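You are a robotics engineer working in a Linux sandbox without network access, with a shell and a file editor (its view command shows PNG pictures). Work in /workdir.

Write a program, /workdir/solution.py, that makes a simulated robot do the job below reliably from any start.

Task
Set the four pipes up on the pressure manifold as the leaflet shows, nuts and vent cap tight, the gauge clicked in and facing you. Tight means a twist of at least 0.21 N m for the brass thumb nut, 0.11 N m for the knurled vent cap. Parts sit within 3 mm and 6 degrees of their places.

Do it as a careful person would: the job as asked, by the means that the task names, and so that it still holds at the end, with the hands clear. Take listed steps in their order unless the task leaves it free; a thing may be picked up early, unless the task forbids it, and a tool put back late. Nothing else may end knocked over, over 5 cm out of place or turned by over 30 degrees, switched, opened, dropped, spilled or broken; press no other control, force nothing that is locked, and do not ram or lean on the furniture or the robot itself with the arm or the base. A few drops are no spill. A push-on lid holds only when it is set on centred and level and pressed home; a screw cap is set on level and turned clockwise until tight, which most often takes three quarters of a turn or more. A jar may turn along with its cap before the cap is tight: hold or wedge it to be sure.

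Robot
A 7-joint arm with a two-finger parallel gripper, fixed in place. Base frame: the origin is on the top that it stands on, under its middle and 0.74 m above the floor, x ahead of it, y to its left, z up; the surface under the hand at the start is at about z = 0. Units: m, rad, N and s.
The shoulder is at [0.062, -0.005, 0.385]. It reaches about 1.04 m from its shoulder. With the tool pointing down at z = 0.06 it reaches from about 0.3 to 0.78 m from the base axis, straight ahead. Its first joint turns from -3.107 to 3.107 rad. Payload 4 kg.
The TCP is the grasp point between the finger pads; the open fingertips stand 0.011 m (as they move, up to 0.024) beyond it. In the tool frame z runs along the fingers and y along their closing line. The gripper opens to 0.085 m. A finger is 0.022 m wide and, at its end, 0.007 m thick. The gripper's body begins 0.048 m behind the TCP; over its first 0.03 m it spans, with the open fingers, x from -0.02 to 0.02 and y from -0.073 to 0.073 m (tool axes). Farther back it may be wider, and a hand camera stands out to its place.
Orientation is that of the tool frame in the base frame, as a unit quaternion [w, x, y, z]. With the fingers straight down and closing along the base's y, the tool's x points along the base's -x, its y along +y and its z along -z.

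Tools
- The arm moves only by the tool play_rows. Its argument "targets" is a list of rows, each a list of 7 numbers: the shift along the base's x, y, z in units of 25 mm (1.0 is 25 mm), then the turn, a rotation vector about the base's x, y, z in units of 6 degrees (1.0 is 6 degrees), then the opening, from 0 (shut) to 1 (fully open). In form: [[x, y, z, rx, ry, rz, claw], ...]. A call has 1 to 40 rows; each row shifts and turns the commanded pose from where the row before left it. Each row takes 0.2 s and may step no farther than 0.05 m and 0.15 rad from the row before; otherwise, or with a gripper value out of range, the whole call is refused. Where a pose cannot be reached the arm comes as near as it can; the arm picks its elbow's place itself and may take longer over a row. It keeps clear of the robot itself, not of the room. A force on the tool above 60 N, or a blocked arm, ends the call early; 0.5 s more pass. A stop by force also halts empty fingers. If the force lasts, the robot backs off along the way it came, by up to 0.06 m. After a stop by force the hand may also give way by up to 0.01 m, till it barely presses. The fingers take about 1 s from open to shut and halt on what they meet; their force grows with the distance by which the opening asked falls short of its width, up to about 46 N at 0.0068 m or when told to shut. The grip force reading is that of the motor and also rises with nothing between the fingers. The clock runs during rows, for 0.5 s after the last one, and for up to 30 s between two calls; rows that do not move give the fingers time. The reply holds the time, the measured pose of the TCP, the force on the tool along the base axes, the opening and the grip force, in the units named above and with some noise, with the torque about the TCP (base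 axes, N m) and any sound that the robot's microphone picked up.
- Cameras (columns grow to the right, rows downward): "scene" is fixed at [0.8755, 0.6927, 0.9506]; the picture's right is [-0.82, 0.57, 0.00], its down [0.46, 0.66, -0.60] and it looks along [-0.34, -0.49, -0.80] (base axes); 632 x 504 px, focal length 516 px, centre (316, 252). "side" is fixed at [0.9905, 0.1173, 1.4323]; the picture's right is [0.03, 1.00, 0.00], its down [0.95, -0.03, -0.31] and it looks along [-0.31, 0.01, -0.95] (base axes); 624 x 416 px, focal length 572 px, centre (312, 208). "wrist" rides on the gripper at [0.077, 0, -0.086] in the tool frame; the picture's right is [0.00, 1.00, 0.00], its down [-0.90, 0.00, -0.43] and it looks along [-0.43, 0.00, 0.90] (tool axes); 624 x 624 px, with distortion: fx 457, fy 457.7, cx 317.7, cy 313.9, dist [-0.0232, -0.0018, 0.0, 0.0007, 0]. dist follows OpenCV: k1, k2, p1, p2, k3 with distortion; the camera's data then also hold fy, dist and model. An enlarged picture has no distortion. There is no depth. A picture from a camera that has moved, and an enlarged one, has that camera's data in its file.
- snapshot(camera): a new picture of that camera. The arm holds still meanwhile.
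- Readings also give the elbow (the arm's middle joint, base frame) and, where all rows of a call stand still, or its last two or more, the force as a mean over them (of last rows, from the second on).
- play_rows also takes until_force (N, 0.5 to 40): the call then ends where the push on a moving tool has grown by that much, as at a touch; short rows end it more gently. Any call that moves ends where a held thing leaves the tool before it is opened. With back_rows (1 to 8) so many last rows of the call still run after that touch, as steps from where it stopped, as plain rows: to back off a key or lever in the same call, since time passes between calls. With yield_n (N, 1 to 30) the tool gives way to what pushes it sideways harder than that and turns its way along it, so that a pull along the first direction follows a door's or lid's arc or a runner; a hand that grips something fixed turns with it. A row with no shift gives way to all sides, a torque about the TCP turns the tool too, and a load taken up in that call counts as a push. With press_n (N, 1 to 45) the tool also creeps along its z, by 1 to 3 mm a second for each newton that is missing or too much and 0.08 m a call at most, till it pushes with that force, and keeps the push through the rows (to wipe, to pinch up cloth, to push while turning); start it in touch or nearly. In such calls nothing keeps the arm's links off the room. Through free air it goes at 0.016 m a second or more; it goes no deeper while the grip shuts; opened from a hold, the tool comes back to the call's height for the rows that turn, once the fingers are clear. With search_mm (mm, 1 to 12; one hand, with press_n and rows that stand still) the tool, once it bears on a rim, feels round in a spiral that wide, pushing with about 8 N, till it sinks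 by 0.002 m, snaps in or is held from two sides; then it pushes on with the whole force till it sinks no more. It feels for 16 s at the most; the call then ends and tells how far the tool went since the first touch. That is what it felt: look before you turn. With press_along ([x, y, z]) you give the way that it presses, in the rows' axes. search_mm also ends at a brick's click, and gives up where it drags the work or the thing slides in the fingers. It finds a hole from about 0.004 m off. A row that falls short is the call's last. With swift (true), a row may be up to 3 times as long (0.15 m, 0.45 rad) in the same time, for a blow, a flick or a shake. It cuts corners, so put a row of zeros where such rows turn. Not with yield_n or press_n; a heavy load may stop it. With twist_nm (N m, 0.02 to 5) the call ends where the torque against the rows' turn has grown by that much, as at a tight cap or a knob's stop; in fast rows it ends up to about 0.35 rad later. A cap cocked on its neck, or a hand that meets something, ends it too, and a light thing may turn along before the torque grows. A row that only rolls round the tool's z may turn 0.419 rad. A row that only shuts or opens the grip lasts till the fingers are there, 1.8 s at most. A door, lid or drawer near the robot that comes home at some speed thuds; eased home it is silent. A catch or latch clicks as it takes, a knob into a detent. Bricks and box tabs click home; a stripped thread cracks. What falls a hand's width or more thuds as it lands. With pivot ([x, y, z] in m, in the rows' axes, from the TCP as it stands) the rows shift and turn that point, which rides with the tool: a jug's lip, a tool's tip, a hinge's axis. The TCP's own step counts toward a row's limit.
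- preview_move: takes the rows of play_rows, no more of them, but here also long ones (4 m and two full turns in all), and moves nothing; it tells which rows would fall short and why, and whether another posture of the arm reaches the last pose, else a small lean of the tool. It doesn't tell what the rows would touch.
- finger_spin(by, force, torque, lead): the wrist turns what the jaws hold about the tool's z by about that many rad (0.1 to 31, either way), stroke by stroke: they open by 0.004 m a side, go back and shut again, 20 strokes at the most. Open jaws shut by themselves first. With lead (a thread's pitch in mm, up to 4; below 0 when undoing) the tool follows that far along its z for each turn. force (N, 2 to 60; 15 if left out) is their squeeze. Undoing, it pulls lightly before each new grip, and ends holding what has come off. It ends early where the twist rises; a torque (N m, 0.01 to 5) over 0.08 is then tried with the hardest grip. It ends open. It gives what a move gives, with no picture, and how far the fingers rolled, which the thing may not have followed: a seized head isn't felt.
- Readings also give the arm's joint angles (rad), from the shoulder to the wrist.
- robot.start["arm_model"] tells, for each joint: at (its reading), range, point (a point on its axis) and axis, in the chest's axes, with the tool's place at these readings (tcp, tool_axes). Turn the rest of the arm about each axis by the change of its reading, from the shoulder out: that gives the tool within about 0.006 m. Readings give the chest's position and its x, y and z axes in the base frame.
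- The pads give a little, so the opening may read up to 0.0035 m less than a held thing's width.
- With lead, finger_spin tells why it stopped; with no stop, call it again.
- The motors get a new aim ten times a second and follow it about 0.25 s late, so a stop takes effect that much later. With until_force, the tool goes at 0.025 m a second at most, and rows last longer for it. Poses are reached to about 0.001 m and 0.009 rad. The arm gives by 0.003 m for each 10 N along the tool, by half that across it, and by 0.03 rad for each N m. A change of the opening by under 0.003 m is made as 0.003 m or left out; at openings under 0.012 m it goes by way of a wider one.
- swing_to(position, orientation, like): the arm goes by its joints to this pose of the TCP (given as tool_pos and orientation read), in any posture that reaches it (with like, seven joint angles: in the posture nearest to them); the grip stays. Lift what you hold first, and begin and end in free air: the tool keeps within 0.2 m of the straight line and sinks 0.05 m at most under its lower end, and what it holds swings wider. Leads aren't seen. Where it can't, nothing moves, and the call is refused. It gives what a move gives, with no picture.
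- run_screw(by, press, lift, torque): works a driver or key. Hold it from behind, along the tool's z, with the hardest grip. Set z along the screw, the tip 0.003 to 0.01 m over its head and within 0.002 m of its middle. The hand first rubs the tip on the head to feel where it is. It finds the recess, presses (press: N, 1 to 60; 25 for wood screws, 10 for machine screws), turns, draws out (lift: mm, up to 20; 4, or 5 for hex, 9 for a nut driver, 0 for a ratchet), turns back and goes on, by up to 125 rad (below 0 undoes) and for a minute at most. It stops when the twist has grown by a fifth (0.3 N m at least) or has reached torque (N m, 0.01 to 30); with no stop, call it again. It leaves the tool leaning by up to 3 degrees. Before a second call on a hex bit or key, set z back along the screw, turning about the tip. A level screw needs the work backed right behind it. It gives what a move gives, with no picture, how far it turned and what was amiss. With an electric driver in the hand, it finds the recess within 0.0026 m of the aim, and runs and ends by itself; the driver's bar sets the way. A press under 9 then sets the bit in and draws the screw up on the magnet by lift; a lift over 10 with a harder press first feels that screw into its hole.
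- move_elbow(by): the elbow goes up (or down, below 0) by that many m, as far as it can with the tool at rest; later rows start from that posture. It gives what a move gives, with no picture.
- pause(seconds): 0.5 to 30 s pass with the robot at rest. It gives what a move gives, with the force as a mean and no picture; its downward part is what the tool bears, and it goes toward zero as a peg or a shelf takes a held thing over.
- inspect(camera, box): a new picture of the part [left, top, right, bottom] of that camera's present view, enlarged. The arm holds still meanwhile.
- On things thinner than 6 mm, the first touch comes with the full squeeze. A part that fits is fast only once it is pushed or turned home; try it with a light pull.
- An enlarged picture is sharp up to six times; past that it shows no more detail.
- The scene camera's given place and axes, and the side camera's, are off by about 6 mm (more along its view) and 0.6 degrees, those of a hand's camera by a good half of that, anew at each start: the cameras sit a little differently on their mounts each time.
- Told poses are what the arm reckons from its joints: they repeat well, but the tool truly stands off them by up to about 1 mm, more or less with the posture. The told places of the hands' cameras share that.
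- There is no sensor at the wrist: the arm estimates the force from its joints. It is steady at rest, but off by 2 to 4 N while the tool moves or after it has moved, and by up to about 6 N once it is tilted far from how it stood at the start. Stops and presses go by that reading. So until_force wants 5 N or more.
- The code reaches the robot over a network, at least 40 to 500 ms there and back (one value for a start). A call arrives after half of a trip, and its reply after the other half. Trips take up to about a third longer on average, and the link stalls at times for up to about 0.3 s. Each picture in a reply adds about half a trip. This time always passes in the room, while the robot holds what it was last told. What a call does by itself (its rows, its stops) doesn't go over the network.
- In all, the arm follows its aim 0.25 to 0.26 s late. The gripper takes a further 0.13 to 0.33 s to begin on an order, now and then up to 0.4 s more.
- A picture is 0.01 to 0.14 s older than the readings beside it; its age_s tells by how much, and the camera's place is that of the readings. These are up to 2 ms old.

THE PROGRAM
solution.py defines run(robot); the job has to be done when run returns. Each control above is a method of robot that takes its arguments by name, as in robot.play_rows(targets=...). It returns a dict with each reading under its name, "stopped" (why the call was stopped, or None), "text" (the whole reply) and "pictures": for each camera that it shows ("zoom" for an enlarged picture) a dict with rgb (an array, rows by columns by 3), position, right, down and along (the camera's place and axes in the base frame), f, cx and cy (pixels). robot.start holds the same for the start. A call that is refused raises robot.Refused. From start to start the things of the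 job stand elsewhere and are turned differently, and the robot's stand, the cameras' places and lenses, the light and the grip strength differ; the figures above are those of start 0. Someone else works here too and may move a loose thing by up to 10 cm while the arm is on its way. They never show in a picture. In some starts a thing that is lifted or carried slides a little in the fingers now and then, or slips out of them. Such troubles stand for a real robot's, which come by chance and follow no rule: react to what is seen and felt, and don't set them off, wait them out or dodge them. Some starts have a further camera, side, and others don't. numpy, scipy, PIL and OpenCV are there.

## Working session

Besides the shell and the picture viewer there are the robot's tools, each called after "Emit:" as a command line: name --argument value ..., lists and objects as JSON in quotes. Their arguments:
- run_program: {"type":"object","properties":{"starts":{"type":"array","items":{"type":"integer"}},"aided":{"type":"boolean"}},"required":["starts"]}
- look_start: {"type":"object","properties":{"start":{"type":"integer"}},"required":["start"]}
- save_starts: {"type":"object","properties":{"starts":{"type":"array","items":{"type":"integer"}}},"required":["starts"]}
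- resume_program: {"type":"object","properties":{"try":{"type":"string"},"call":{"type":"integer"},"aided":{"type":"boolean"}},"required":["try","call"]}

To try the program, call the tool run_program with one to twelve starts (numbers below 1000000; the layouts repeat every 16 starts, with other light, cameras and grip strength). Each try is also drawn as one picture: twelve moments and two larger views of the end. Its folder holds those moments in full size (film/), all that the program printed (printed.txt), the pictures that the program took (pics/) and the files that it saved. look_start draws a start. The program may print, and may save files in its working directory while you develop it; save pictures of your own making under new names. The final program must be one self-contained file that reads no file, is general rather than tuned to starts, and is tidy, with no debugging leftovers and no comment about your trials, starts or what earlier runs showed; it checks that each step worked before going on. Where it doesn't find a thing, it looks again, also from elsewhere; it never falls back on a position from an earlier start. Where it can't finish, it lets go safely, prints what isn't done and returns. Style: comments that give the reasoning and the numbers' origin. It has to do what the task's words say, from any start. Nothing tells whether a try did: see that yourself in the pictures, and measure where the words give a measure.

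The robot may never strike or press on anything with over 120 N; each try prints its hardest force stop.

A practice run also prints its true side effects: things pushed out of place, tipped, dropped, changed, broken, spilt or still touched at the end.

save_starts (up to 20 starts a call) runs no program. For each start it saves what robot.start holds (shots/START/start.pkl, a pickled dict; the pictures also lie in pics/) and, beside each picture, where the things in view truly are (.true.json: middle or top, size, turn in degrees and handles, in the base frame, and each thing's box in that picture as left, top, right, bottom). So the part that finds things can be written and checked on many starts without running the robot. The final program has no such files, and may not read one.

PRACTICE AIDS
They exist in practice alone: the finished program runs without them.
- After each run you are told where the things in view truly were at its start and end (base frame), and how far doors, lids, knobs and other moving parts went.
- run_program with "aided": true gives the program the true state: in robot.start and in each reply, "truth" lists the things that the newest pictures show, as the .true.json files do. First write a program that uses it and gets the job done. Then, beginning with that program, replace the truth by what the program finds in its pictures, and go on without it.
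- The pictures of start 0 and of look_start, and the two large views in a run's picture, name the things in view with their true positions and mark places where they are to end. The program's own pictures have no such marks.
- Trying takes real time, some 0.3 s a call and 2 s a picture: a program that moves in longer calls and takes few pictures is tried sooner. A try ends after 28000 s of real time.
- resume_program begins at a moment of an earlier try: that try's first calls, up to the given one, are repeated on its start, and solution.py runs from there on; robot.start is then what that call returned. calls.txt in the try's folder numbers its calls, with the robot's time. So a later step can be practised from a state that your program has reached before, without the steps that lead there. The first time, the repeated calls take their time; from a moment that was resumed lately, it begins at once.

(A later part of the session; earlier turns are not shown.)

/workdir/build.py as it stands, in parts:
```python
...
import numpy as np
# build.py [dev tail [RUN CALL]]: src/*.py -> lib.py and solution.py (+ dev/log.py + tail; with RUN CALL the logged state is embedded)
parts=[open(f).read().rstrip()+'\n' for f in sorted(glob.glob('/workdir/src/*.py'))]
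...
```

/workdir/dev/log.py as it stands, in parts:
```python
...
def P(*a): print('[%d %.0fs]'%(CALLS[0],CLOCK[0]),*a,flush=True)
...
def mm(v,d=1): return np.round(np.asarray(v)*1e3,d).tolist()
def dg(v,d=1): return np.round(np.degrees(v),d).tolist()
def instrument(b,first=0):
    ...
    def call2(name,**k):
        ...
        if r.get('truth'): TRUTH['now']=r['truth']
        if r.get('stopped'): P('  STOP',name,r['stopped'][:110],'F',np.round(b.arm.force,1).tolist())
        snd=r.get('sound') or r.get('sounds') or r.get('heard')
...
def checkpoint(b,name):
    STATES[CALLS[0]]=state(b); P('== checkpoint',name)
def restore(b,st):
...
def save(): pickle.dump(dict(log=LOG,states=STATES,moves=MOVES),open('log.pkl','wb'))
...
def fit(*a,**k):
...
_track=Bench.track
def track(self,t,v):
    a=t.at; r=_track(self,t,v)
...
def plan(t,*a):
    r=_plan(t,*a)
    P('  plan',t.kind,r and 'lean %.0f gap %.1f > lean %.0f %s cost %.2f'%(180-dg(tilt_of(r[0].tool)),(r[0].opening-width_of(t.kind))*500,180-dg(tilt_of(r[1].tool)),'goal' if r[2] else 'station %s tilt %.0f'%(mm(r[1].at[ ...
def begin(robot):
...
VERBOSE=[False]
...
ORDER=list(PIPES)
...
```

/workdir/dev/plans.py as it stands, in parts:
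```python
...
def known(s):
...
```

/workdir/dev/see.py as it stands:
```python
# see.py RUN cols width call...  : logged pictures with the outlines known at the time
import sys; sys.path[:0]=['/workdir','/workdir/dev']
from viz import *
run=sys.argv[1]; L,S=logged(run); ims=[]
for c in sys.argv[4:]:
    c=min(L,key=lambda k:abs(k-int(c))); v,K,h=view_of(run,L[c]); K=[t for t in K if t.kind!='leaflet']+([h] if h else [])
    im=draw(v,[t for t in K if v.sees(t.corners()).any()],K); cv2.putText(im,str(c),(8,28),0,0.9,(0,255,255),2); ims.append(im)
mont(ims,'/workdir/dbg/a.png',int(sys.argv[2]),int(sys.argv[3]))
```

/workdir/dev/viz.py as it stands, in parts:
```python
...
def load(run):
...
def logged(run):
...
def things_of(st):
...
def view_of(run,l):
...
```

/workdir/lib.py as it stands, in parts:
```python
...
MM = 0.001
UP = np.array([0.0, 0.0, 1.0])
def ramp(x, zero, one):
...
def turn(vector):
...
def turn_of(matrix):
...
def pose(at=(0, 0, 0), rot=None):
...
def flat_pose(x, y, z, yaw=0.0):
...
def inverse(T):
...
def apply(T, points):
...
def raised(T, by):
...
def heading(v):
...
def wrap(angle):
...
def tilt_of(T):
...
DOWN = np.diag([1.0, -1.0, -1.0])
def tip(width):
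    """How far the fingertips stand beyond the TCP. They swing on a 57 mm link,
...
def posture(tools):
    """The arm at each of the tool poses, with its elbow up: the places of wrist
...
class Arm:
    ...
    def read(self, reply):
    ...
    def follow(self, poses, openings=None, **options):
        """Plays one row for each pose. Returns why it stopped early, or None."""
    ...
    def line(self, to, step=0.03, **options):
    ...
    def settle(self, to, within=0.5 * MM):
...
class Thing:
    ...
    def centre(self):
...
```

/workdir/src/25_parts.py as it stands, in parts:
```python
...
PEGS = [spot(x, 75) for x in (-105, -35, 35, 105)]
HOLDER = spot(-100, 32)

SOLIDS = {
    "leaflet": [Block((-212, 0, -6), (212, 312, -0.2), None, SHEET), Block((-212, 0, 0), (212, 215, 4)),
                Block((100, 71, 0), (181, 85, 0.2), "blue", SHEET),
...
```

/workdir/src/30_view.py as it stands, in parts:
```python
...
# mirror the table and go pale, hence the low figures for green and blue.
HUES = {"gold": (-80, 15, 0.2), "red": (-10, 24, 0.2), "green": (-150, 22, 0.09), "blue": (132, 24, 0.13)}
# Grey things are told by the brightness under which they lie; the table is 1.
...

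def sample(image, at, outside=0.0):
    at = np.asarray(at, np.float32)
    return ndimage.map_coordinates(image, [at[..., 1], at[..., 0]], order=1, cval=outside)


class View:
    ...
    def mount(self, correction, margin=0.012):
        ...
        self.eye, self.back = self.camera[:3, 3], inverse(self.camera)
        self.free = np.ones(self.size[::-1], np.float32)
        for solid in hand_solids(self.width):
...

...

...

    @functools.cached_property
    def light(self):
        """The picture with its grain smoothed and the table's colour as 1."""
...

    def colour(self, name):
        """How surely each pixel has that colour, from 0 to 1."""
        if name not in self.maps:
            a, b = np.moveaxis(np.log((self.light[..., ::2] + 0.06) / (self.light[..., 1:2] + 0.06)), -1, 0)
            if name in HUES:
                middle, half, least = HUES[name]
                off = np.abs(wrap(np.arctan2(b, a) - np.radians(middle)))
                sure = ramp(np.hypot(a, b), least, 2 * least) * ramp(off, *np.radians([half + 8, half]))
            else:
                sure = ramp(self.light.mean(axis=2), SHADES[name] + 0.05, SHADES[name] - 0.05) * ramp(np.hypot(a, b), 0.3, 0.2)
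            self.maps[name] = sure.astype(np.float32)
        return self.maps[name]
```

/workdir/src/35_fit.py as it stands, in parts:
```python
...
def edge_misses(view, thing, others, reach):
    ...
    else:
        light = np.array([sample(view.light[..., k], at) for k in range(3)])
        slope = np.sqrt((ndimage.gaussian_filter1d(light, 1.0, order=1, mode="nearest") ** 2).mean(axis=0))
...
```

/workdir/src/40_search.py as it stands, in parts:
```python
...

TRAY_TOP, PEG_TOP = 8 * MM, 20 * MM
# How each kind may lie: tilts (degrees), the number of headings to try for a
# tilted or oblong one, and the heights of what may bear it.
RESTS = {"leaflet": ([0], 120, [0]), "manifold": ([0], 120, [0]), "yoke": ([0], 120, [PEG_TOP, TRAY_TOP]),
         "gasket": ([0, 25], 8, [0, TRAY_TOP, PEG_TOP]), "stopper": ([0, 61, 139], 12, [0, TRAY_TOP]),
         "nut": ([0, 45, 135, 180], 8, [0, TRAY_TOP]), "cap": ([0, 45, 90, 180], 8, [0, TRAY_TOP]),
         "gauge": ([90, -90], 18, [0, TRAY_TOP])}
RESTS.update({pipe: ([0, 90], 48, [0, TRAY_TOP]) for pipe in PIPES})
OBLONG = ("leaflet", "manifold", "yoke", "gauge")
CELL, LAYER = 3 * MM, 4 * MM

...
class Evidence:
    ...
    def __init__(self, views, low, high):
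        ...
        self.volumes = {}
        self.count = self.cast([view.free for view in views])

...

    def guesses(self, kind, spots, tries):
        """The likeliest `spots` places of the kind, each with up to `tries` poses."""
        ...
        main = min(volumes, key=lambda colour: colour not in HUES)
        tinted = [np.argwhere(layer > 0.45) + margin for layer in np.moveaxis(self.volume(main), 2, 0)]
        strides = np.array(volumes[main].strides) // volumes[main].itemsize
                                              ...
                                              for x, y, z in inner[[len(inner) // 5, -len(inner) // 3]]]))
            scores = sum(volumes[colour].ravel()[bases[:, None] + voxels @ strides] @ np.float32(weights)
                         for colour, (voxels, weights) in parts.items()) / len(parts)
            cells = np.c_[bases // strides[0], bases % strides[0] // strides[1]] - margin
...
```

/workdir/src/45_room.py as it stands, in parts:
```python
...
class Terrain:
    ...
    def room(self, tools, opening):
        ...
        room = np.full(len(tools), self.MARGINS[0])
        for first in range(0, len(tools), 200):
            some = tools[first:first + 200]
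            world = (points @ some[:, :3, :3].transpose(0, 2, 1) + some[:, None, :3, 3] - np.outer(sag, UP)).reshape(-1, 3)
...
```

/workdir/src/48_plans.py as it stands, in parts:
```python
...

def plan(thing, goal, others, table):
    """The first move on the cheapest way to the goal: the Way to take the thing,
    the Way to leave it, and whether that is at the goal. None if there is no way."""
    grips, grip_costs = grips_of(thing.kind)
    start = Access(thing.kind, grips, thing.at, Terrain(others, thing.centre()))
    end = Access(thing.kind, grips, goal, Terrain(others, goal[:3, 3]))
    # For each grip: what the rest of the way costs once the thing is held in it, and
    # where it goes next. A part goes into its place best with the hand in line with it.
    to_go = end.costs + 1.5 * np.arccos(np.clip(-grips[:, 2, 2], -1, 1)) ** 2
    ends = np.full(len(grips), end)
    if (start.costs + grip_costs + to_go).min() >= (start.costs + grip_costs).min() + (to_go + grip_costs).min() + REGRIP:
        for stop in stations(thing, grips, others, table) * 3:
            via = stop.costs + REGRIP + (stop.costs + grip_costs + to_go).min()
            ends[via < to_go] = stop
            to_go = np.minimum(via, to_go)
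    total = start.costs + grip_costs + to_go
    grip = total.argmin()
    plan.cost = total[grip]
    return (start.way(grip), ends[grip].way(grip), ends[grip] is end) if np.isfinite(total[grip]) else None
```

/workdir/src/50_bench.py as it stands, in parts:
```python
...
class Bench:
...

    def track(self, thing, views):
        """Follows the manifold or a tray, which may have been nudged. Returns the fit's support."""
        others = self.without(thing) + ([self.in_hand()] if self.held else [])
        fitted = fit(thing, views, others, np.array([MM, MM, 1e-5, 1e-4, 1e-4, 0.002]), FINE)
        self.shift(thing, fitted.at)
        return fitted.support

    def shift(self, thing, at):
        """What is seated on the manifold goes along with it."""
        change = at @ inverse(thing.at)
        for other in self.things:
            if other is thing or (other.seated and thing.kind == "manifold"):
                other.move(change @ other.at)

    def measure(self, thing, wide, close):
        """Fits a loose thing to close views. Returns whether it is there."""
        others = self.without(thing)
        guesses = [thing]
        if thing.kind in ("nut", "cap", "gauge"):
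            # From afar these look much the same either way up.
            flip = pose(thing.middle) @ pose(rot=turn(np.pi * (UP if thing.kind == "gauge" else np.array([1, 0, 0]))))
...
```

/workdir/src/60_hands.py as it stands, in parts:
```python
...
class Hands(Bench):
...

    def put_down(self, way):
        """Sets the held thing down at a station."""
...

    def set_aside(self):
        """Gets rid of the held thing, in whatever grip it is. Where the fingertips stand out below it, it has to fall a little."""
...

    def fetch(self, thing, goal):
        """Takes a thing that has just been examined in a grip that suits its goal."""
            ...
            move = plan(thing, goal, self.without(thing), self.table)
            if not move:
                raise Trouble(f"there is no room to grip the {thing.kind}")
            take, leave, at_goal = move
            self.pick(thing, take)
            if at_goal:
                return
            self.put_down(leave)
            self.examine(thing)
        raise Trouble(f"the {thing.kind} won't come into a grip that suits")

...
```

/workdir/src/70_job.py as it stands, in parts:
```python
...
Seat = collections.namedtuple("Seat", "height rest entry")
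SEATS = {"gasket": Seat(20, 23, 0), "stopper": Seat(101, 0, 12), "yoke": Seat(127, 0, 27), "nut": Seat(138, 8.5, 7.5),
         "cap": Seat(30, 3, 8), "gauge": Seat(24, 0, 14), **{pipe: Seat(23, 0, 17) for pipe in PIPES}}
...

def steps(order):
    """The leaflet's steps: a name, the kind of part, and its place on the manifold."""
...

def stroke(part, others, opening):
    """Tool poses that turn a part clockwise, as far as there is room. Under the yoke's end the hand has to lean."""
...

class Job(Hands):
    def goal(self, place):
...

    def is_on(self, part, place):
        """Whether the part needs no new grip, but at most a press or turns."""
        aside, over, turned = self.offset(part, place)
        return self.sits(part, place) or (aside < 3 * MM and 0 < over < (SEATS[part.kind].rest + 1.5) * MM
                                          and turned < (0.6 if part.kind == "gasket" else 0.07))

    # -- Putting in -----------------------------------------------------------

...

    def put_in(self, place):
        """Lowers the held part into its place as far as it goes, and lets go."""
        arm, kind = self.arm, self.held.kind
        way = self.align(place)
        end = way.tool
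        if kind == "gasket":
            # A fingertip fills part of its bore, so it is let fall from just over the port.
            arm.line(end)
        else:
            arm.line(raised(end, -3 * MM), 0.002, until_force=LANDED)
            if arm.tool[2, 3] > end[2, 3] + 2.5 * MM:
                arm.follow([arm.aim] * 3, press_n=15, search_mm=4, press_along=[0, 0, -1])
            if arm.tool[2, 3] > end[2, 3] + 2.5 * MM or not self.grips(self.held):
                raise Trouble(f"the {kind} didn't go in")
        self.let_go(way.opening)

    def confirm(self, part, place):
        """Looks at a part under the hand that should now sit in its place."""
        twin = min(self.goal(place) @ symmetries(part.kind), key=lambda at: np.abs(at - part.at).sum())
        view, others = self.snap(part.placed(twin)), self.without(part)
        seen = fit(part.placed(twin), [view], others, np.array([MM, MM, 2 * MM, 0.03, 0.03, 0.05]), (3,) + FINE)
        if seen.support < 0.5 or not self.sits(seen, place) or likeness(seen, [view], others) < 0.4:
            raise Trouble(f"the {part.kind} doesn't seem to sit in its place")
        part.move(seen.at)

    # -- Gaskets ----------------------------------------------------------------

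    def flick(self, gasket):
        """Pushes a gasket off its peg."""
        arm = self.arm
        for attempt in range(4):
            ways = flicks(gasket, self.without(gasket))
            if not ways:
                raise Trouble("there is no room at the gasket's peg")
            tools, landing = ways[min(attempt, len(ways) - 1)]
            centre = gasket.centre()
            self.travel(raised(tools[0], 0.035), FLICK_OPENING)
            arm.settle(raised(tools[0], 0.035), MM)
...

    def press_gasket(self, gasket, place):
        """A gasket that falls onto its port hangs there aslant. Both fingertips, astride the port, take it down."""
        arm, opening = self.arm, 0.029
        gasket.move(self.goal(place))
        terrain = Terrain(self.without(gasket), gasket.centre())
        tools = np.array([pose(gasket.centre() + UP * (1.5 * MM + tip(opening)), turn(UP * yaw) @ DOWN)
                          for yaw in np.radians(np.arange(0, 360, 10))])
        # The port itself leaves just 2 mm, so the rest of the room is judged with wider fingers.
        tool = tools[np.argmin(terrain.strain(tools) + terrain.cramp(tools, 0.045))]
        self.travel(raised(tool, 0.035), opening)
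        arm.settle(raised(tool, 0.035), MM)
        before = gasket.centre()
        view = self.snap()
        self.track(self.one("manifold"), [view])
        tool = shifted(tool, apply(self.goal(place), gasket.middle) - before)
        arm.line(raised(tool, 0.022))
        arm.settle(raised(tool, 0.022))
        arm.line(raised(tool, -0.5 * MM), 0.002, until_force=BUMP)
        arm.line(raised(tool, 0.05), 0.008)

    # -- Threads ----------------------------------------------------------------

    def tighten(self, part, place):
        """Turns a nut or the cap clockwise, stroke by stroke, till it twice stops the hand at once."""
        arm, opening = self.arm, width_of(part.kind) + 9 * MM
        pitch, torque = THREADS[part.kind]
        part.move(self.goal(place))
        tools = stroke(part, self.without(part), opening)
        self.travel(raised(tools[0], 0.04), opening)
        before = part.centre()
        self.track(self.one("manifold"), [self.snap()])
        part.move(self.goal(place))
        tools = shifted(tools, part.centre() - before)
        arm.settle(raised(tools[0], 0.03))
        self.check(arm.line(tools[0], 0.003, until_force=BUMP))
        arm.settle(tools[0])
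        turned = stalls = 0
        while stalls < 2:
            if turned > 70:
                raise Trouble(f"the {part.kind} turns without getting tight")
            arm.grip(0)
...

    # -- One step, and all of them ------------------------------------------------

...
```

```bash
cd /workdir && python3 dev/see.py 033_start0 4 390 181 187 194 198 203 209 225 234; python3 - <<'E'
import pickle,numpy as np,sys
sys.path[:0]=['/workdir']
from lib import *
D=pickle.load(open('/workdir/runs/033_start0/log.pkl','rb'))
for m in D['moves']:
    if m[0] in (184,185,186,206,207,208,230,231,232,233,305,306,391,392,454,455): print(m[0],m[1],np.round(m[2][:3,3]*1e3,1),'tip %.1f'%((m[2][2,3]-tip(m[3]))*1e3),'yaw %.0f'%np.degrees(heading(m[2][:3,1])),'w %.1f'%(m[3]*1e3),np.round(m[4],1),m[7],m[8])
tot=0;prev=None;n=0
for m in D['moves']:
    if 820<m[0]<944:
        if 'twist_nm' in m[7]: a=np.linalg.norm(turn_of(m[2][:3,:3]@prev[2][:3,:3].T)); tot+=a; n+=1; print('%.2f/%.1f/%.1f'%(a,m[2][2,3]*1e3,m[4][2]),end=' ')
    prev=m
print(tot,n)
for l in D['log']:
    if l['call'] in (203,225):
        pass
E
grep -n "^\[\(69\|70\|71\|73\|74\)" runs/033_start0/printed.txt | cut -c1-140
```

```text
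184 play_rows [482.1 165.   68.7] tip 45.1 yaw -150 w 28.9 [0.6 0.3 1.5] {} 3
185 play_rows [483.7 166.6  62.5] tip 38.9 yaw -150 w 29.3 [2.3 1.6 1.6] {'until_force': 12} 12
186 play_rows [480.5 163.1  96.8] tip 73.2 yaw -150 w 28.9 [0.6 0.5 0.9] {} 5
206 play_rows [481.8 164.3  68.7] tip 45.1 yaw -150 w 29.3 [ 1.6  0.5 -0.3] {} 3
207 play_rows [482.1 165.3  62.7] tip 39.1 yaw -150 w 29.3 [1.7 0.2 1. ] {'until_force': 12} 12
208 play_rows [482.1 163.8  97.9] tip 74.3 yaw -150 w 29.3 [ 0.4 -0.7 -1. ] {} 5
230 play_rows [482.2 163.5  68.9] tip 45.3 yaw -50 w 29.3 [ 0.3  0.9 -2. ] {} 3
231 play_rows [482.3 163.4  68.9] tip 45.3 yaw -50 w 29.3 [-0.1  1.1 -2. ] {} 3
232 play_rows [482.6 164.4  48.4] tip 24.8 yaw -50 w 29.3 [-0.8 -0.6  3.9] {'until_force': 12} 12
233 play_rows [482.4 163.9  96.9] tip 73.3 yaw -50 w 29.3 [-0.3 -0.8  0.1] {} 7
305 play_rows [483.5 214.5  68.9] tip 45.3 yaw -50 w 28.9 [0.2 0.5 0. ] {} 1
306 play_rows [483.3 214.3  48.1] tip 24.5 yaw -50 w 28.9 [ 0.1 -1.4  4.1] {'until_force': 12} 12
391 play_rows [483.2 263.7  69.1] tip 45.5 yaw -50 w 28.9 [ 1.6  0.9 -0.7] {} 3
392 play_rows [483.9 264.3  48.4] tip 24.8 yaw -50 w 28.9 [ 0.5 -0.1  4.1] {'until_force': 12} 12
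454 play_rows [483.5 313.8  69.1] tip 45.5 yaw -40 w 28.9 [ 0.3 -0.2 -1.6] {} 1
455 play_rows [483.2 314.1  48.6] tip 25.0 yaw -40 w 28.9 [-0.1 -1.5  3. ] {'until_force': 12} 12
2.37/167.6/-0.5 2.37/167.7/-0.8 2.37/167.5/-0.7 2.37/167.5/-0.2 2.37/168.4/-1.2 2.37/168.0/-0.9 2.38/168.5/-0.6 2.37/168.1/-0.3 2.37/167.1/-0.1 2.37/167.9/0.2 2.37/167.4/-0.5 2.37/168.3/-1.2 2.37/167.7/-0.2 2.37/167.6/-0.9 2.37/168.1/-0.8 2.37/167.8/-0.2 2.37/167.4/-0.3 2.37/167.6/-1.2 2.37/167.2/-0.1 2.37/168.3/-0.1 2.37/167.5/-0.7 2.37/167.5/-0.5 2.37/168.3/-1.1 1.56/167.8/-0.5 0.06/167.9/0.0 0.06/167.9/-0.5 56.23710348581637 26
103:[690 989s] examined stopper [531.9, -63.8, 26.8] tilt 0.4 err [-1.1, -0.8, -1.2] tilt 0
104:[690 989s]   plan stopper lean 0 gap 7.0 > lean 0 goal cost 0.03
105:[703 1008s]   in hand stopper w 35.5 moved [0.1, 0.4, -0.2] [0.1, -0.1, -0.0] sup 0.86
106:[707 1016s]   in hand stopper w 35.5 moved [0.8, 0.1, -0.4] [0.1, -0.1, 0.0] sup 0.85
107:[708 1016s]   track manifold [0.2, 0.9] -0.02 sup 0.40
108:[711 1020s]   STOP play_rows stopped in row 8: the force on the tool changed by as much as was asked; the commanded pose now lies on the
109:[715 1041s]   confirm stopper aside 0.7 over 1.1 turned 0.3 sup 0.88 err [0.6, -0.7, -0.0] tilt 0
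110:[715 1041s] == checkpoint stopper on port 3
113:[734 1065s]   in hand stopper w 35.2 moved [-0.0, 0.4, -0.3] [0.0, -0.1, -0.0] sup 0.92
114:[738 1074s]   in hand stopper w 35.2 moved [0.9, -0.2, -0.5] [0.0, -0.1, 0.0] sup 0.80
115:[739 1074s]   track manifold [-0.5, -0.9] 0.0 sup 0.46
116:[745 1082s]   STOP play_rows stopped in row 9: the force on the tool changed by as much as was asked; the commanded pose now lies on the
117:[749 1103s]   confirm stopper aside 0.8 over 0.8 turned 0.1 sup 0.86 err [0.6, -0.8, -0.4] tilt 0
118:[749 1103s] == checkpoint stopper on port 4
```

View /workdir/dbg/a.png

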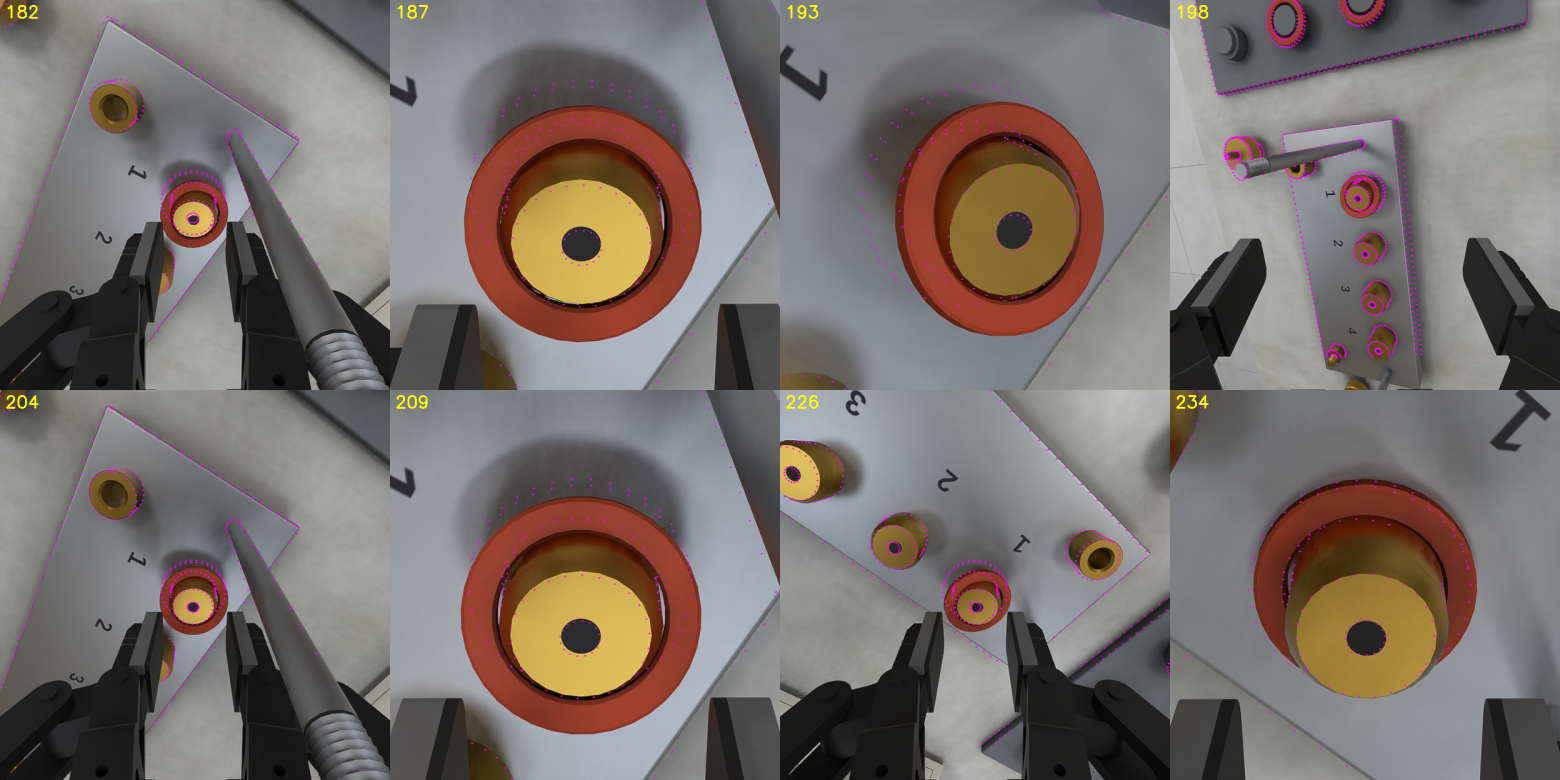

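```bash
cd /workdir
python3 - <<'E'
import re
def sub(f,a,b,n=1):
    s=open(f).read(); assert a in s,(f,a); open(f,'w').write(s.replace(a,b) if n==0 else s.replace(a,b,n))
f='src/30_view.py'
sub(f,'''def sample(image, at, outside=0.0):
    at = np.asarray(at, np.float32)
    return ndimage.map_coordinates(image, [at[..., 1], at[..., 0]], order=1, cval=outside)
''','''def sample(image, at):
    """An image's values at pixel places, 0 outside it. Images of bytes stand for 0 to 1."""
    values = ndimage.map_coordinates(image, [at[..., 1], at[..., 0]], np.float32, order=1)
    return values / 255 if image.dtype == np.uint8 else values
''')
sub(f,"self.free = np.ones(self.size[::-1], np.float32)","self.free = np.full(self.size[::-1], 255, np.uint8)")
sub(f,'''    @functools.cached_property
    def light(self):''','''    @functools.lru_cache(6)
    def light(self):''')
sub(f,'''            a, b = np.moveaxis(np.log((self.light[..., ::2] + 0.06) / (self.light[..., 1:2] + 0.06)), -1, 0)
            if name in HUES:
                middle, half, least = HUES[name]
                off = np.abs(wrap(np.arctan2(b, a) - np.radians(middle)))
                sure = ramp(np.hypot(a, b), least, 2 * least) * ramp(off, *np.radians([half + 8, half]))
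            else:
                sure = ramp(self.light.mean(axis=2), SHADES[name] + 0.05, SHADES[name] - 0.05) * ramp(np.hypot(a, b), 0.3, 0.2)
            self.maps[name] = sure.astype(np.float32)''','''            red, green, blue = cv2.split(self.light())
            strength, hue = cv2.cartToPolar(*(np.log((c + 0.06) / (green + 0.06)) for c in (red, blue)), angleInDegrees=True)
            if name in HUES:
                middle, half, least = HUES[name]
                sure = ramp(strength, least, 2 * least) * ramp(180 - np.abs(np.abs(hue - middle) - 180), half + 8, half)
            else:
                sure = ramp((red + green + blue) / 3, SHADES[name] + 0.05, SHADES[name] - 0.05) * ramp(strength, 0.3, 0.2)
            self.maps[name] = np.uint8(255 * sure)''')
sub(f,'HUES = {"gold": (-80, 15, 0.2), "red": (-10, 24, 0.2), "green": (-150, 22, 0.09)','HUES = {"gold": (280, 15, 0.2), "red": (350, 24, 0.2), "green": (210, 22, 0.09)')
sub(f,"How surely each pixel has that colour, from 0 to 1.","How surely each pixel has that colour.")
sub('src/35_fit.py',"view.light[..., k]","view.light()[..., k]")
f='src/40_search.py'
s=open(f).read(); a=s.index("        self.count = self.cast"); b=s.index("    def guesses")
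s=s[:a]+'''        self.count = np.stack([np.uint8(np.maximum(layer / 255, 1.7) * 4) for layer in self.cast(view.free for view in views)], -1)

    def cast(self, maps):
        """Layer by layer, the sum of the views' maps as they fall on the voxels."""
        maps = [cv2.GaussianBlur(image, (0, 0), 0.002 * view.f) for view, image in zip(self.views, maps)]
        for k in range(LAYERS):
            total = np.zeros(self.shape, np.float32)
            grid = np.array([[0, CELL, self.low[0]], [CELL, 0, self.low[1]], [0, 0, k * LAYER], [0, 0, 1]])
            for view, image in zip(self.views, maps):
                lens = np.array([[view.f, 0, view.centre[0]], [0, view.f, view.centre[1]], [0, 0, 1]]) @ view.back[:3]
                total += cv2.warpPerspective(image, lens @ grid, self.shape[::-1], flags=cv2.INTER_LINEAR | cv2.WARP_INVERSE_MAP)
            yield total

    def volume(self, colour):
        """The shares for one colour, as bytes."""
        if colour not in self.volumes:
            votes = self.cast(view.colour(colour) & view.free for view in self.views)
            self.volumes = dict(list(self.volumes.items())[-2:])
            self.volumes[colour] = np.stack([np.uint8(np.minimum(4 * layer / self.count[..., k], 255))
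                                             for k, layer in enumerate(votes)], -1)
        return self.volumes[colour]

'''+s[b:]
open(f,'w').write(s)
sub(f,"CELL, LAYER = 3 * MM, 4 * MM","CELL, LAYER, LAYERS = 3 * MM, 4 * MM, 30")
sub(f,"np.argwhere(layer > 0.45)","np.argwhere(layer > 0.45 * 255)")
sub(f,'''            scores = sum(volumes[colour].ravel()[bases[:, None] + voxels @ strides] @ np.float32(weights)
                         for colour, (voxels, weights) in parts.items()) / len(parts)''','''            scores = sum(volumes[colour].ravel()[bases + offset] * weight for colour, (voxels, weights) in parts.items()
                         for offset, weight in zip(voxels @ strides, weights)) / (255 * len(parts))''')
f='src/45_room.py'
sub(f,"range(0, len(tools), 200)","range(0, len(tools), 50)"); sub(f,"first + 200","first + 50")
E
python3 build.py; cat dev/percep.py dev/data.py
```

```text
import sys,time; sys.path[:0]=['/workdir','/workdir/dev']
from data import *
from viz import *
def go(s,verbose=False):
    t0=time.time()
    V=[View(l['pic'],l['tool'],l['w']) for l in survey(s)]
    E=Evidence(V,(-0.1,-0.8),(1.05,0.8))
    m=find('manifold',1,E,[],0.3)[0]
    m,c=calibrate(best_views(V,m,8),m,np.eye(4),(5,3,2,1.5,1,1,1))
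    for v in V: v.mount(c,0.02)
    E=Evidence(V,(-0.1,-0.8),(1.05,0.8))
    lf=find('leaflet',1,E,[m],0.2)
    known=[m]+lf; out='%d '%s
    if lf:
        l=lf[0]; o,q=read_order(l,V); rel=inverse(m.at)@l.at
        out+='leaflet %.2f rel %s order %s %.0f'%(l.share,np.round(np.r_[rel[:2,3]*1e3,np.degrees(heading(rel[:3,0]))]),''.join(x[:3] for x in o),q)
        for v in V: v.hide(apply(l.at,l.solids[0].corners()),6)
    E=Evidence(V,(-0.1,-0.8),(1.05,0.8))
    T=truth(s); names={'gasket':'gasket','stopper':'stopper','nut':'nut','yoke':'yoke'}
    for kind,n in [('yoke',1),('gauge',1)]+[(p,1) for p in PIPES]+[('stopper',4),('nut',2),('gasket',4),('cap',1)]:
        f=find(kind,n,E,known,0.5); known+=f
        if len(f)<n: out+=' | MISSING %s'%kind
        for x in f:
            tt=[t for t in T if kind.split()[0] in t['name']]; tl=np.degrees(tilt_of(x.at))
            if tt:
                t=min(tt,key=lambda t:np.linalg.norm(t['centre']-x.centre())); e=np.linalg.norm(t['centre']-x.centre())*1e3
                et=abs(tl-t['tilt']) if 'pipe' not in kind else min(abs(tl-t['tilt']),abs(180-tl-t['tilt']))
                if e>6 or et>10 or x.share<0.7: out+=' | %s e%.0f tilt %.0f/%d sh%.2f'%(kind,e,tl,t['tilt'],x.share)
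            else: out+=' | %s z%.0f t%.0f sh%.2f'%(kind,x.centre()[2]*1e3,tl,x.share)
    g=np.array([x.centre() for x in known if x.kind=='gasket'])
    row=flat_pose(*g.mean(0),heading(np.linalg.svd(g-g.mean(0))[2][0]))
    t1=find_tray('gasket tray',row,75,V,known); t2=find_tray('yoke tray',[x for x in known if x.kind=='yoke'][0].at,-65,V,known)
    out+=' | trays %.2f %.2f %s'%(t1.support,t2.support,np.round(apply(inverse(t1.at),g.mean(0))*1e3))
    known+=[t1,t2]
    print(out,'%.0fs'%(time.time()-t0),flush=True)
    pickle.dump([(k.kind,k.at) for k in known]+[('corr',c)],open('/tmp/known%d.pkl'%s,'wb'))
    return V,known
if __name__=='__main__':
    for s in sys.argv[1:]: V,known=go(int(s))
import pickle,glob,json,numpy as np
def rundir(s): return '/workdir/runs/%s_start%d'%('021' if s==0 else '022' if s<9 else '023',s)
def survey(s): return pickle.load(open(rundir(s)+'/log.pkl','rb'))
def truth(s):
    """all things listed in any survey view, without repeats"""
    out=[]
    for l in survey(s):
        for t in l['truth'] or []:
            if not any(u['name']==t['name'] and np.allclose(u['centre'],t['centre'],atol=0.003) for u in out): out.append(t)
    return out
```

```bash
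cd /workdir && python3 - <<'E'
def sub(f,a,b,n=1):
    s=open(f).read(); assert a in s,(f,a); open(f,'w').write(s.replace(a,b,n))
def between(f,a,b,new):
    s=open(f).read(); i=s.index(a); j=s.index(b,i) if b else len(s); open(f,'w').write(s[:i]+new+s[j:])
f='src/50_bench.py'
between(f,"    def track(","    def measure(",'''    def track(self, thing, views):
        """Follows the manifold or a tray. Trays slide at a touch of 2 N. Returns the fit's support."""
        others = self.without(thing) + ([self.in_hand()] if self.held else [])
        loose = np.array([MM, MM, 1e-6, 1e-5, 1e-5, 0.003])
        fitted = fit(thing, views, others, loose, FINE)
        if fitted.support < 0.6:
            slid = fit(thing, views, others, 8 * loose, (10, 6, 4, 2.5) + FINE)
            fitted = slid if slid.support > fitted.support + 0.05 else fitted
        self.shift(thing, fitted.at)
        return fitted.support

    def shift(self, thing, at):
        """What is on the manifold or a tray goes along with it."""
        back = inverse(thing.at)
        for other in self.things:
            on_it = other.kind in PARTS and (np.abs(apply(back, other.centre()))[:2] < thing.hull.max(axis=0)[:2]).all()
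            if other is thing or (on_it and thing.kind not in PARTS):
                other.move(at @ back @ other.at)

''')
sub('src/40_search.py','''"stopper": ([0, 61, 139], 12, [0, TRAY_TOP]),''','''"stopper": ([0, 61, 139], 12, FLOORS),''')
sub('src/40_search.py','''"nut": ([0, 45, 135, 180], 8, [0, TRAY_TOP]), "cap": ([0, 45, 90, 180], 8, [0, TRAY_TOP]),
         "gauge": ([90, -90], 18, [0, TRAY_TOP])}''','''"nut": ([0, 45, 90, 135, 180], 8, FLOORS), "cap": ([0, 45, 90, 180], 8, FLOORS), "gauge": ([90, -90], 18, FLOORS)}''')
sub('src/40_search.py','''"gasket": ([0, 25], 8, [0, TRAY_TOP, PEG_TOP])''','''"gasket": ([0, 25], 8, FLOORS)''')
sub('src/40_search.py','''([0, 90], 48, [0, TRAY_TOP])''','''([0, 90], 48, FLOORS)''')
sub('src/40_search.py','''120, [PEG_TOP, TRAY_TOP])''','''120, FLOORS)''')
sub('src/40_search.py','''TRAY_TOP, PEG_TOP = 8 * MM, 20 * MM
''','''TRAY_TOP = 8 * MM
# The table, a tray, and the pegs' ledges, which are as high as the manifold's block.
FLOORS = (0, TRAY_TOP, 20 * MM)
''')
f='src/60_hands.py'
between(f,"    def put_down(","    def set_aside(",'''    def lower(self, tool, past):
        """Lowers the held thing to a tool pose, and up to `past` farther till it lands.
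        Where it lands on a rim instead, it feels round for the hole."""
        arm = self.arm
        arm.line(raised(tool, -past), 0.002, until_force=LANDED)
        if arm.tool[2, 3] > tool[2, 3] + 4 * MM and self.grips(self.held):
            arm.follow([arm.aim] * 3, press_n=10, search_mm=4, press_along=[0, 0, -1])
            arm.aim = arm.tool
            if arm.tool[2, 3] > tool[2, 3] + 2.5 * MM:
                raise Trouble(f"the {self.held.kind} met something on its way down")
        if not self.grips(self.held):
            raise Trouble(f"the {self.held.kind} has left the fingers")

    def put_down(self, way):
        """Sets the held thing down at a station."""
        arm, entry = self.arm, STEM * (self.held.kind == "gauge" and tilt_of(way.at) < 0.1)
        tool = self.hover(way.at, entry + 0.015)
        if entry:
            tray = self.one("yoke tray")
            before = tray.at
            self.track(tray, [self.snap(), self.snap(self.held.placed(way.at), 0.02)])
            tool = tray.at @ inverse(before) @ tool
        arm.line(raised(tool, entry + 4 * MM))
        arm.settle(raised(tool, entry + 4 * MM))
        self.lower(tool, 0.7 * MM)
        self.let_go(way.opening)

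''')
sub(f,'''            if not move:
                raise Trouble(f"there is no room to grip the {thing.kind}")
            take, leave, at_goal = move
            self.pick(thing, take)
            if at_goal:
                return
            self.put_down(leave)
            self.examine(thing)
''','''            if move:
                take, leave, at_goal = move
                self.pick(thing, take)
                if at_goal:
                    return
                self.put_down(leave)
            else:
                self.make_room(thing)
            self.examine(thing)
''')
sub(f,'''    def fetch(''','''    def make_room(self, thing):
        """Moves the nearest loose part that can be gripped away from a thing that can't."""
        def gap(other):
            return cKDTree(other.corners()).query(thing.corners())[0].min()

        for other in sorted((other for other in self.without(thing) if other.kind in PARTS), key=gap):
            if gap(other) < 0.08 and not other.seated and other.kind != "gasket":
                self.examine(other)
                move = plan(other, None, self.without(other), self.table)
                if move:
                    self.pick(other, move[0])
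                    return self.put_down(move[1])
        raise Trouble(f"there is no room to grip the {thing.kind}")

    def fetch(''')
sub('src/25_parts.py','''HOLDER = spot(-100, 32)
''','''HOLDER = spot(-100, 32)
# The length of the gauge's stem below its hexagon.
STEM = 14 * MM
''')
between('src/48_plans.py',"def plan(",None,'''def plan(thing, goal, others, table):
    """The first move on the cheapest way to the goal, or without one to any station: the Way to
    take the thing, the Way to leave it, and whether that is at the goal. None if there is no way."""
    grips, grip_costs = grips_of(thing.kind)
    taking = Access(thing.kind, grips, thing.at, Terrain(others, thing.centre()))
    first = taking.costs + grip_costs
    # For each grip: what the rest of the way costs once the thing is held in it, and where it goes next.
    to_go, ends, end = np.full(len(grips), np.inf), np.full(len(grips), None), None
    if goal is not None:
        ends[:] = end = Access(thing.kind, grips, goal, Terrain(others, goal[:3, 3]))
        # A part goes into its place best with the hand in line with it.
        to_go = end.costs + 1.5 * np.arccos(np.clip(-grips[:, 2, 2], -1, 1)) ** 2
    if (first + to_go).min() >= first.min() + (to_go + grip_costs).min() + REGRIP:
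        for stop in stations(thing, grips, others, table) * 3:
            via = stop.costs + (REGRIP + (stop.costs + grip_costs + to_go).min() if end else 0)
            ends[via < to_go] = stop
            to_go = np.minimum(via, to_go)
    grip = (first + to_go).argmin()
    return (taking.way(grip), ends[grip].way(grip), ends[grip] is end) if np.isfinite(first + to_go)[grip] else None
''')
sub('dev/log.py',"%s cost %.2f'%","%s'%"); sub('dev/log.py',",plan.cost)); return r",")); return r")
E
cat > src/67_thread.py <<'E'
# ---------------------------------------------------------------------------
# Threads
# ---------------------------------------------------------------------------

# For each kind: its pitch, measured as the way down per turn, and the twist (N m) that
# ends the tightening. The task asks for 0.21 and 0.11; the arm's estimate is off by up to 0.1.
THREADS = {"nut": (1.25 * MM, 0.35), "cap": (1.0 * MM, 0.25)}
# The turn in one row while tightening; running a part down goes twice as fast.
STROKE_STEP = np.radians(4)


def stroke(part, others, opening):
    """Tool poses that turn a part clockwise, as far as there is room. Under the yoke's end the hand has to lean."""
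    terrain, found = Terrain(others, part.centre()), []
    twins = np.array([part.at @ flat_pose(0, 0, 0, -yaw) for yaw in np.arange(0, 2 * np.pi - 1e-6, STROKE_STEP)])
    for grip, cost in zip(*grips_of(part.kind)):
        lean = np.arccos(np.clip(-grip[2, 2], -1, 1))
        if lean < 0.6:
            tools = twins @ grip
            costs = terrain.strain(tools) + posture(raised(tools, 0.13))[2] + terrain.cramp(raised(tools, -MM), opening)
            for rows in (61, 51, 41, 33, 27, 21, 17, 13, 9):
                worst = ndimage.maximum_filter1d(costs, rows, mode="wrap", origin=-(rows // 2))
                found.append((worst.min() + cost + lean + 25 / rows, np.roll(tools, -worst.argmin(), axis=0)[:rows]))
    cost, tools = min(found, key=lambda each: each[0])
    if not np.isfinite(cost):
        raise Trouble(f"there is no room to turn the {part.kind}")
    return tools
E
python3 - <<'E'
def sub(f,a,b,n=1):
    s=open(f).read(); assert a in s,(f,a); open(f,'w').write(s.replace(a,b,n))
def between(f,a,b,new):
    s=open(f).read(); i=s.index(a); j=s.index(b,i) if b else len(s); open(f,'w').write(s[:i]+new+s[j:])
f='/workdir/src/70_job.py'
between(f,"SEATS = {","def steps",'''SEATS = {"gasket": Seat(20, 23, 0), "stopper": Seat(102, 0, 12), "yoke": Seat(128, 0, 26), "nut": Seat(138, 8.5, 7.5),
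         "cap": Seat(30, 3, 8), "gauge": Seat(24, 0, 14), **{pipe: Seat(24, 0, 16) for pipe in PIPES}}


''')
between(f,"def stroke(","class Job","")
between(f,"    def is_on(","    # -- Putting in",'''    def is_on(self, part, place):
        """Whether the part needs no new grip, but at most a press or turns."""
        aside, over, turned = self.offset(part, place)
        return (aside < 3 * MM and -5 * MM < over < (SEATS[part.kind].rest + 2.5) * MM
                and turned < (0.6 if part.kind == "gasket" else 0.078))

''')
between(f,"    def put_in(","    # -- Gaskets",'''    def put_in(self, place):
        """Lowers the held part into its place as far as it goes, and lets go."""
        way = self.align(place)
        if self.held.kind == "gasket":
            # A fingertip fills part of its bore, so it is let fall from just over the port.
            self.check(self.arm.line(way.tool))
        else:
            self.lower(way.tool, 3 * MM)
        self.let_go(way.opening)

    def sight(self, part, place):
        """A part under the hand, as a picture shows it on the axis of its place. None if it isn't there."""
        twin = min(self.goal(place) @ symmetries(part.kind), key=lambda at: np.abs(at - part.at).sum())
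        view, others = self.snap(part.placed(twin)), self.without(part)
        loose = np.array([MM, MM, 2 * MM, 0.03, 0.03, 0.05])
        heights = np.arange(0, SEATS[part.kind].rest + 2, 3) * MM if part.kind in THREADS else [0]
        seen = max((fit(part.placed(raised(twin, z)), [view], others, loose, (3,) + FINE) for z in heights), key=lambda seen: seen.support)
        return seen if seen.support > 0.55 and likeness(seen, [view], others) > 0.4 else None

    def confirm(self, part, place):
        seen = self.sight(part, place)
        if not seen or not self.sits(seen, place):
            raise Trouble(f"the {part.kind} doesn't seem to sit in its place")
        part.move(seen.at)

    def come_over(self, part, place, tools, opening):
        """Goes over the first of some tool poses for a part in its place.
        Returns them, corrected by where the manifold shows from there."""
        manifold = self.one("manifold")
        before = manifold.at
        self.travel(raised(tools[0], 0.04), opening)
        self.arm.settle(raised(tools[0], 0.04), MM)
        self.track(manifold, [self.snap()])
        part.move(self.goal(place))
        return manifold.at @ inverse(before) @ tools

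''')
between(f,"    def press_gasket(","    # -- One step",'''    def press_gasket(self, gasket, place):
        """A gasket that falls onto its port hangs there aslant. Both fingertips, astride the port,
        take it down. It jams if it is aslant the wrong way for them; then they try crosswise."""
        arm, opening = self.arm, 0.029
        gasket.move(self.goal(place))
        yaws = np.radians(np.arange(0, 360, 10))
        costs = 0.5 * np.sin(yaws - heading(arm.tool[:3, 0])) ** 2
        for _ in range(3):
            terrain = Terrain(self.without(gasket), gasket.centre())
            tools = np.array([pose(gasket.centre() + UP * (2 * MM + tip(opening)), turn(UP * yaw) @ DOWN) for yaw in yaws])
            # The port itself leaves just 2 mm, so the rest of the room is judged with wider fingers.
            best = np.argmin(costs + terrain.strain(tools) + terrain.cramp(tools, 0.045))
            tool = self.come_over(gasket, place, tools[[best]], opening)[0]
            arm.line(raised(tool, 0.021))
            arm.settle(raised(tool, 0.021))
            arm.line(raised(tool, -MM), 0.002, until_force=BUMP)
            down = arm.tool[2, 3] < tool[2, 3] + 3 * MM
            arm.line(raised(tool, 0.05), 0.008)
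            if down:
                return
            costs = costs + 2 * np.cos(yaws - yaws[best]) ** 2

    # -- Threads ----------------------------------------------------------------

    def screw(self, part, place, leave=None):
        """Turns a nut or the cap down till it stands `leave` over its place, or else till it is tight."""
        arm, opening = self.arm, width_of(part.kind) + 9 * MM
        pitch, torque = THREADS[part.kind]
        tools = stroke(part.placed(self.goal(place)), self.without(part), opening)
        for _ in range(4):
            tools = self.come_over(part, place, tools, opening)
            seen = self.sight(part, place)
            if not seen:
                raise Trouble(f"the {part.kind} isn't on its thread")
            part.move(seen.at)
            way = self.offset(part, place)[1] - (leave or MM)
            self.note("height", way)
            if leave and way < 0.6 * MM:
                return
            arm.line(raised(tools[0], 0.022))
            self.check(arm.line(tools[0], 0.004, until_force=BUMP))
            rows = int(way / pitch * 2 * np.pi / STROKE_STEP)
            while rows > 1 and self.wring(part, tools[:rows + 1:2], opening, torque) is None:
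                rows -= len(tools) - 1
            # It is tight when it twice stops the hand at once.
            stalls = []
            while not leave and len(stalls) < 300 / len(tools) + 2 and sum(stalls[-2:]) < 2:
                turned = self.wring(part, tools[:41], opening, torque)
                stalls.append(turned is not None and turned < 0.3)
            arm.line(raised(arm.aim, 0.04), 0.008)
            if sum(stalls[-2:]) == 2:
                return
        raise Trouble(f"the {part.kind} turns without going down")

    def wring(self, part, tools, opening, torque):
        """One stroke: back to the first tool pose, grip, turn and let go.
        Returns the angle after which the twist stopped it, or None if it didn't."""
        arm = self.arm
        swing = (heading(tools[0][:3, 1]) - heading(arm.aim[:3, 1]) + 0.5) % (2 * np.pi) - 0.5
        axis = pose(part.at[:3, 3])
        back = [axis @ flat_pose(0, 0, 0, yaw) @ inverse(axis) @ tools[0] for yaw in np.linspace(-swing, 0, int(abs(swing) / 0.135) + 2)]
        self.check(arm.follow(back + back[-1:]))
        arm.settle(tools[0], 0.8 * MM)
        arm.grip(0)
        if not self.grips(part):
            arm.grip(opening)
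            raise Trouble(f"the {part.kind} isn't between the fingers")
        start = arm.tool
        sinks = np.linspace(0, THREADS[part.kind][0] * len(tools) * STROKE_STEP / np.pi, len(tools))
        stopped = arm.follow([raised(tool, -sink) for tool, sink in zip(tools, sinks)][1:], twist_nm=torque)
        turned = (heading(start[:3, 1]) - heading(arm.tool[:3, 1]) + 0.5) % (2 * np.pi) - 0.5
        self.stroked(turned, stopped)
        arm.grip(opening)
        return turned if stopped else None

''')
E
cat >> dev/log.py <<'E'
Job.note=lambda b,what,v: P('  ',what,mm(v),'sup %.2f'%LASTFIT[0].support)
def phantoms(b):
    for name,kind,place in steps(ORDER)[:15]:
        t=Thing(kind,b.goal(place)); t.seated=True; b.things.append(t)
def Z(b,tool): return 'dz %.1f dxy %s F %s T %s w %.1f'%((b.arm.tool[2,3]-tool[2,3])*1e3,mm((b.arm.tool-tool)[:2,3]),np.round(b.arm.force,1).tolist(),np.round(b.arm.torque,2).tolist(),b.arm.width*1e3)
E
sed -i "s|^def P(\*a): .*|import resource; T0=time.time()\ndef P(*a): print('[%d %.0fs]'%(CALLS[0],CLOCK[0]),*a,flush=True)|; s|STATES\[CALLS\[0\]\]=state(b); P('== checkpoint',name)|STATES[CALLS[0]]=state(b); P('==',name,'(real %.0f cpu %.0f rss %d)'%(time.time()-T0,time.process_time(),resource.getrusage(0).ru_maxrss/1024))|" dev/log.py
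sed -i "s|P('  STOP',name,r\['stopped'\]\[:110\]|P('  STOP',r['stopped'].replace('stopped in ','').replace('the force on the tool changed by as much as was asked','force').replace('the torque grew by the amount asked','twist').split(';')[0][:90]|" dev/log.py
cat > dev/t_capgauge.py <<'E'
def run(robot):
    b=begin(robot); arm=b.arm; VERBOSE[0]=True
    try:
        phantoms(b)
        cap=b.one('cap'); place=VENT@spot(0,0,30)
        b.examine(cap); b.fetch(cap,raised(b.goal(place),0.003)); b.put_in(place); checkpoint(b,'cap on')
        op=width_of('cap')+0.009
        tools=stroke(cap.placed(b.goal(place)),b.without(cap),op); P('rows',len(tools),dg(tilt_of(tools[0])))
        stalls=0
        for k in range(6):
            tools=b.come_over(cap,place,tools,op); s=b.sight(cap,place); P('cap',s and (mm(b.offset(s,place)[:2]),s.support))
            if stalls>=2: break
            arm.line(tools[0],0.004,until_force=BUMP)
            for j in range(4):
                t=b.wring(cap,tools,op,0.25); stalls=stalls+1 if t is not None and t<0.3 else 0
                if stalls>=2: break
            arm.line(raised(arm.aim,0.04),0.008)
        cap.seated=True; checkpoint(b,'cap done')
        g=b.one('gauge'); place=SOCKET@spot(0,0,24)
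        b.examine(g); b.fetch(g,b.goal(place)); way=b.align(place); checkpoint(b,'gauge over')
        for f in (6,8,12,16,20):
            arm.line(raised(way.tool,-0.012),0.001,until_force=f); P('gauge down',Z(b,way.tool),[l for l in arm.reply['text'].split('\n') if 'click' in l or 'sound' in l])
        checkpoint(b,'gauge down')
        b.let_go(way.opening); s=b.sight(g,place); P('gauge',s and (mm(b.offset(s,place)[:2]),s.support))
    except Trouble as e: P('TROUBLE',e)
    finally: save()
E
cat > dev/replay.py <<'E'
# offline: the survey's finding on the pictures of run 027, for time and memory
import sys,time,resource; sys.path[:0]=['/workdir','/workdir/dev']
from viz import *
L,S=logged('027_start0'); t0=time.time()
V=[view_of('027_start0',l)[0] for c,l in L.items() if c<112][:26]
K=things_of(S[113]); known=[k for k in K if k.kind in('manifold','leaflet')]
for v in V: v.mount(S[113]['corr'],0.014); v.hide(apply(known[1].at,known[1].solids[0].corners()),5)
E=Bench.evidence(V); print(E.shape)
for kind,n in PARTS.items():
    f=find(kind,n,E,known,0.5); known+=f
    print(kind,[round(1e3*min(np.linalg.norm(k.centre()-x.centre()) for k in K if k.kind==kind),1) for x in f],'%.0fs'%(time.time()-t0),resource.getrusage(0).ru_maxrss//1024)
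E
python3 build.py dev/t_capgauge.py 027_start0 113 && python3 dev/replay.py
```

```text
(np.int64(432), np.int64(660))
yoke [np.float64(0.3)] 7s 234
gauge [np.float64(0.0)] 10s 273
blue pipe [np.float64(0.0)] 12s 273
green pipe [np.float64(0.0)] 14s 278
black pipe [np.float64(0.0)] 16s 296
yellow pipe [np.float64(0.0)] 19s 296
stopper [np.float64(0.0), np.float64(0.0), np.float64(0.0), np.float64(0.0)] 23s 296
nut [np.float64(0.0), np.float64(0.0)] 25s 296
gasket [np.float64(0.0), np.float64(0.0), np.float64(0.0), np.float64(0.0)] 26s 296
cap [np.float64(0.0)] 26s 296
```

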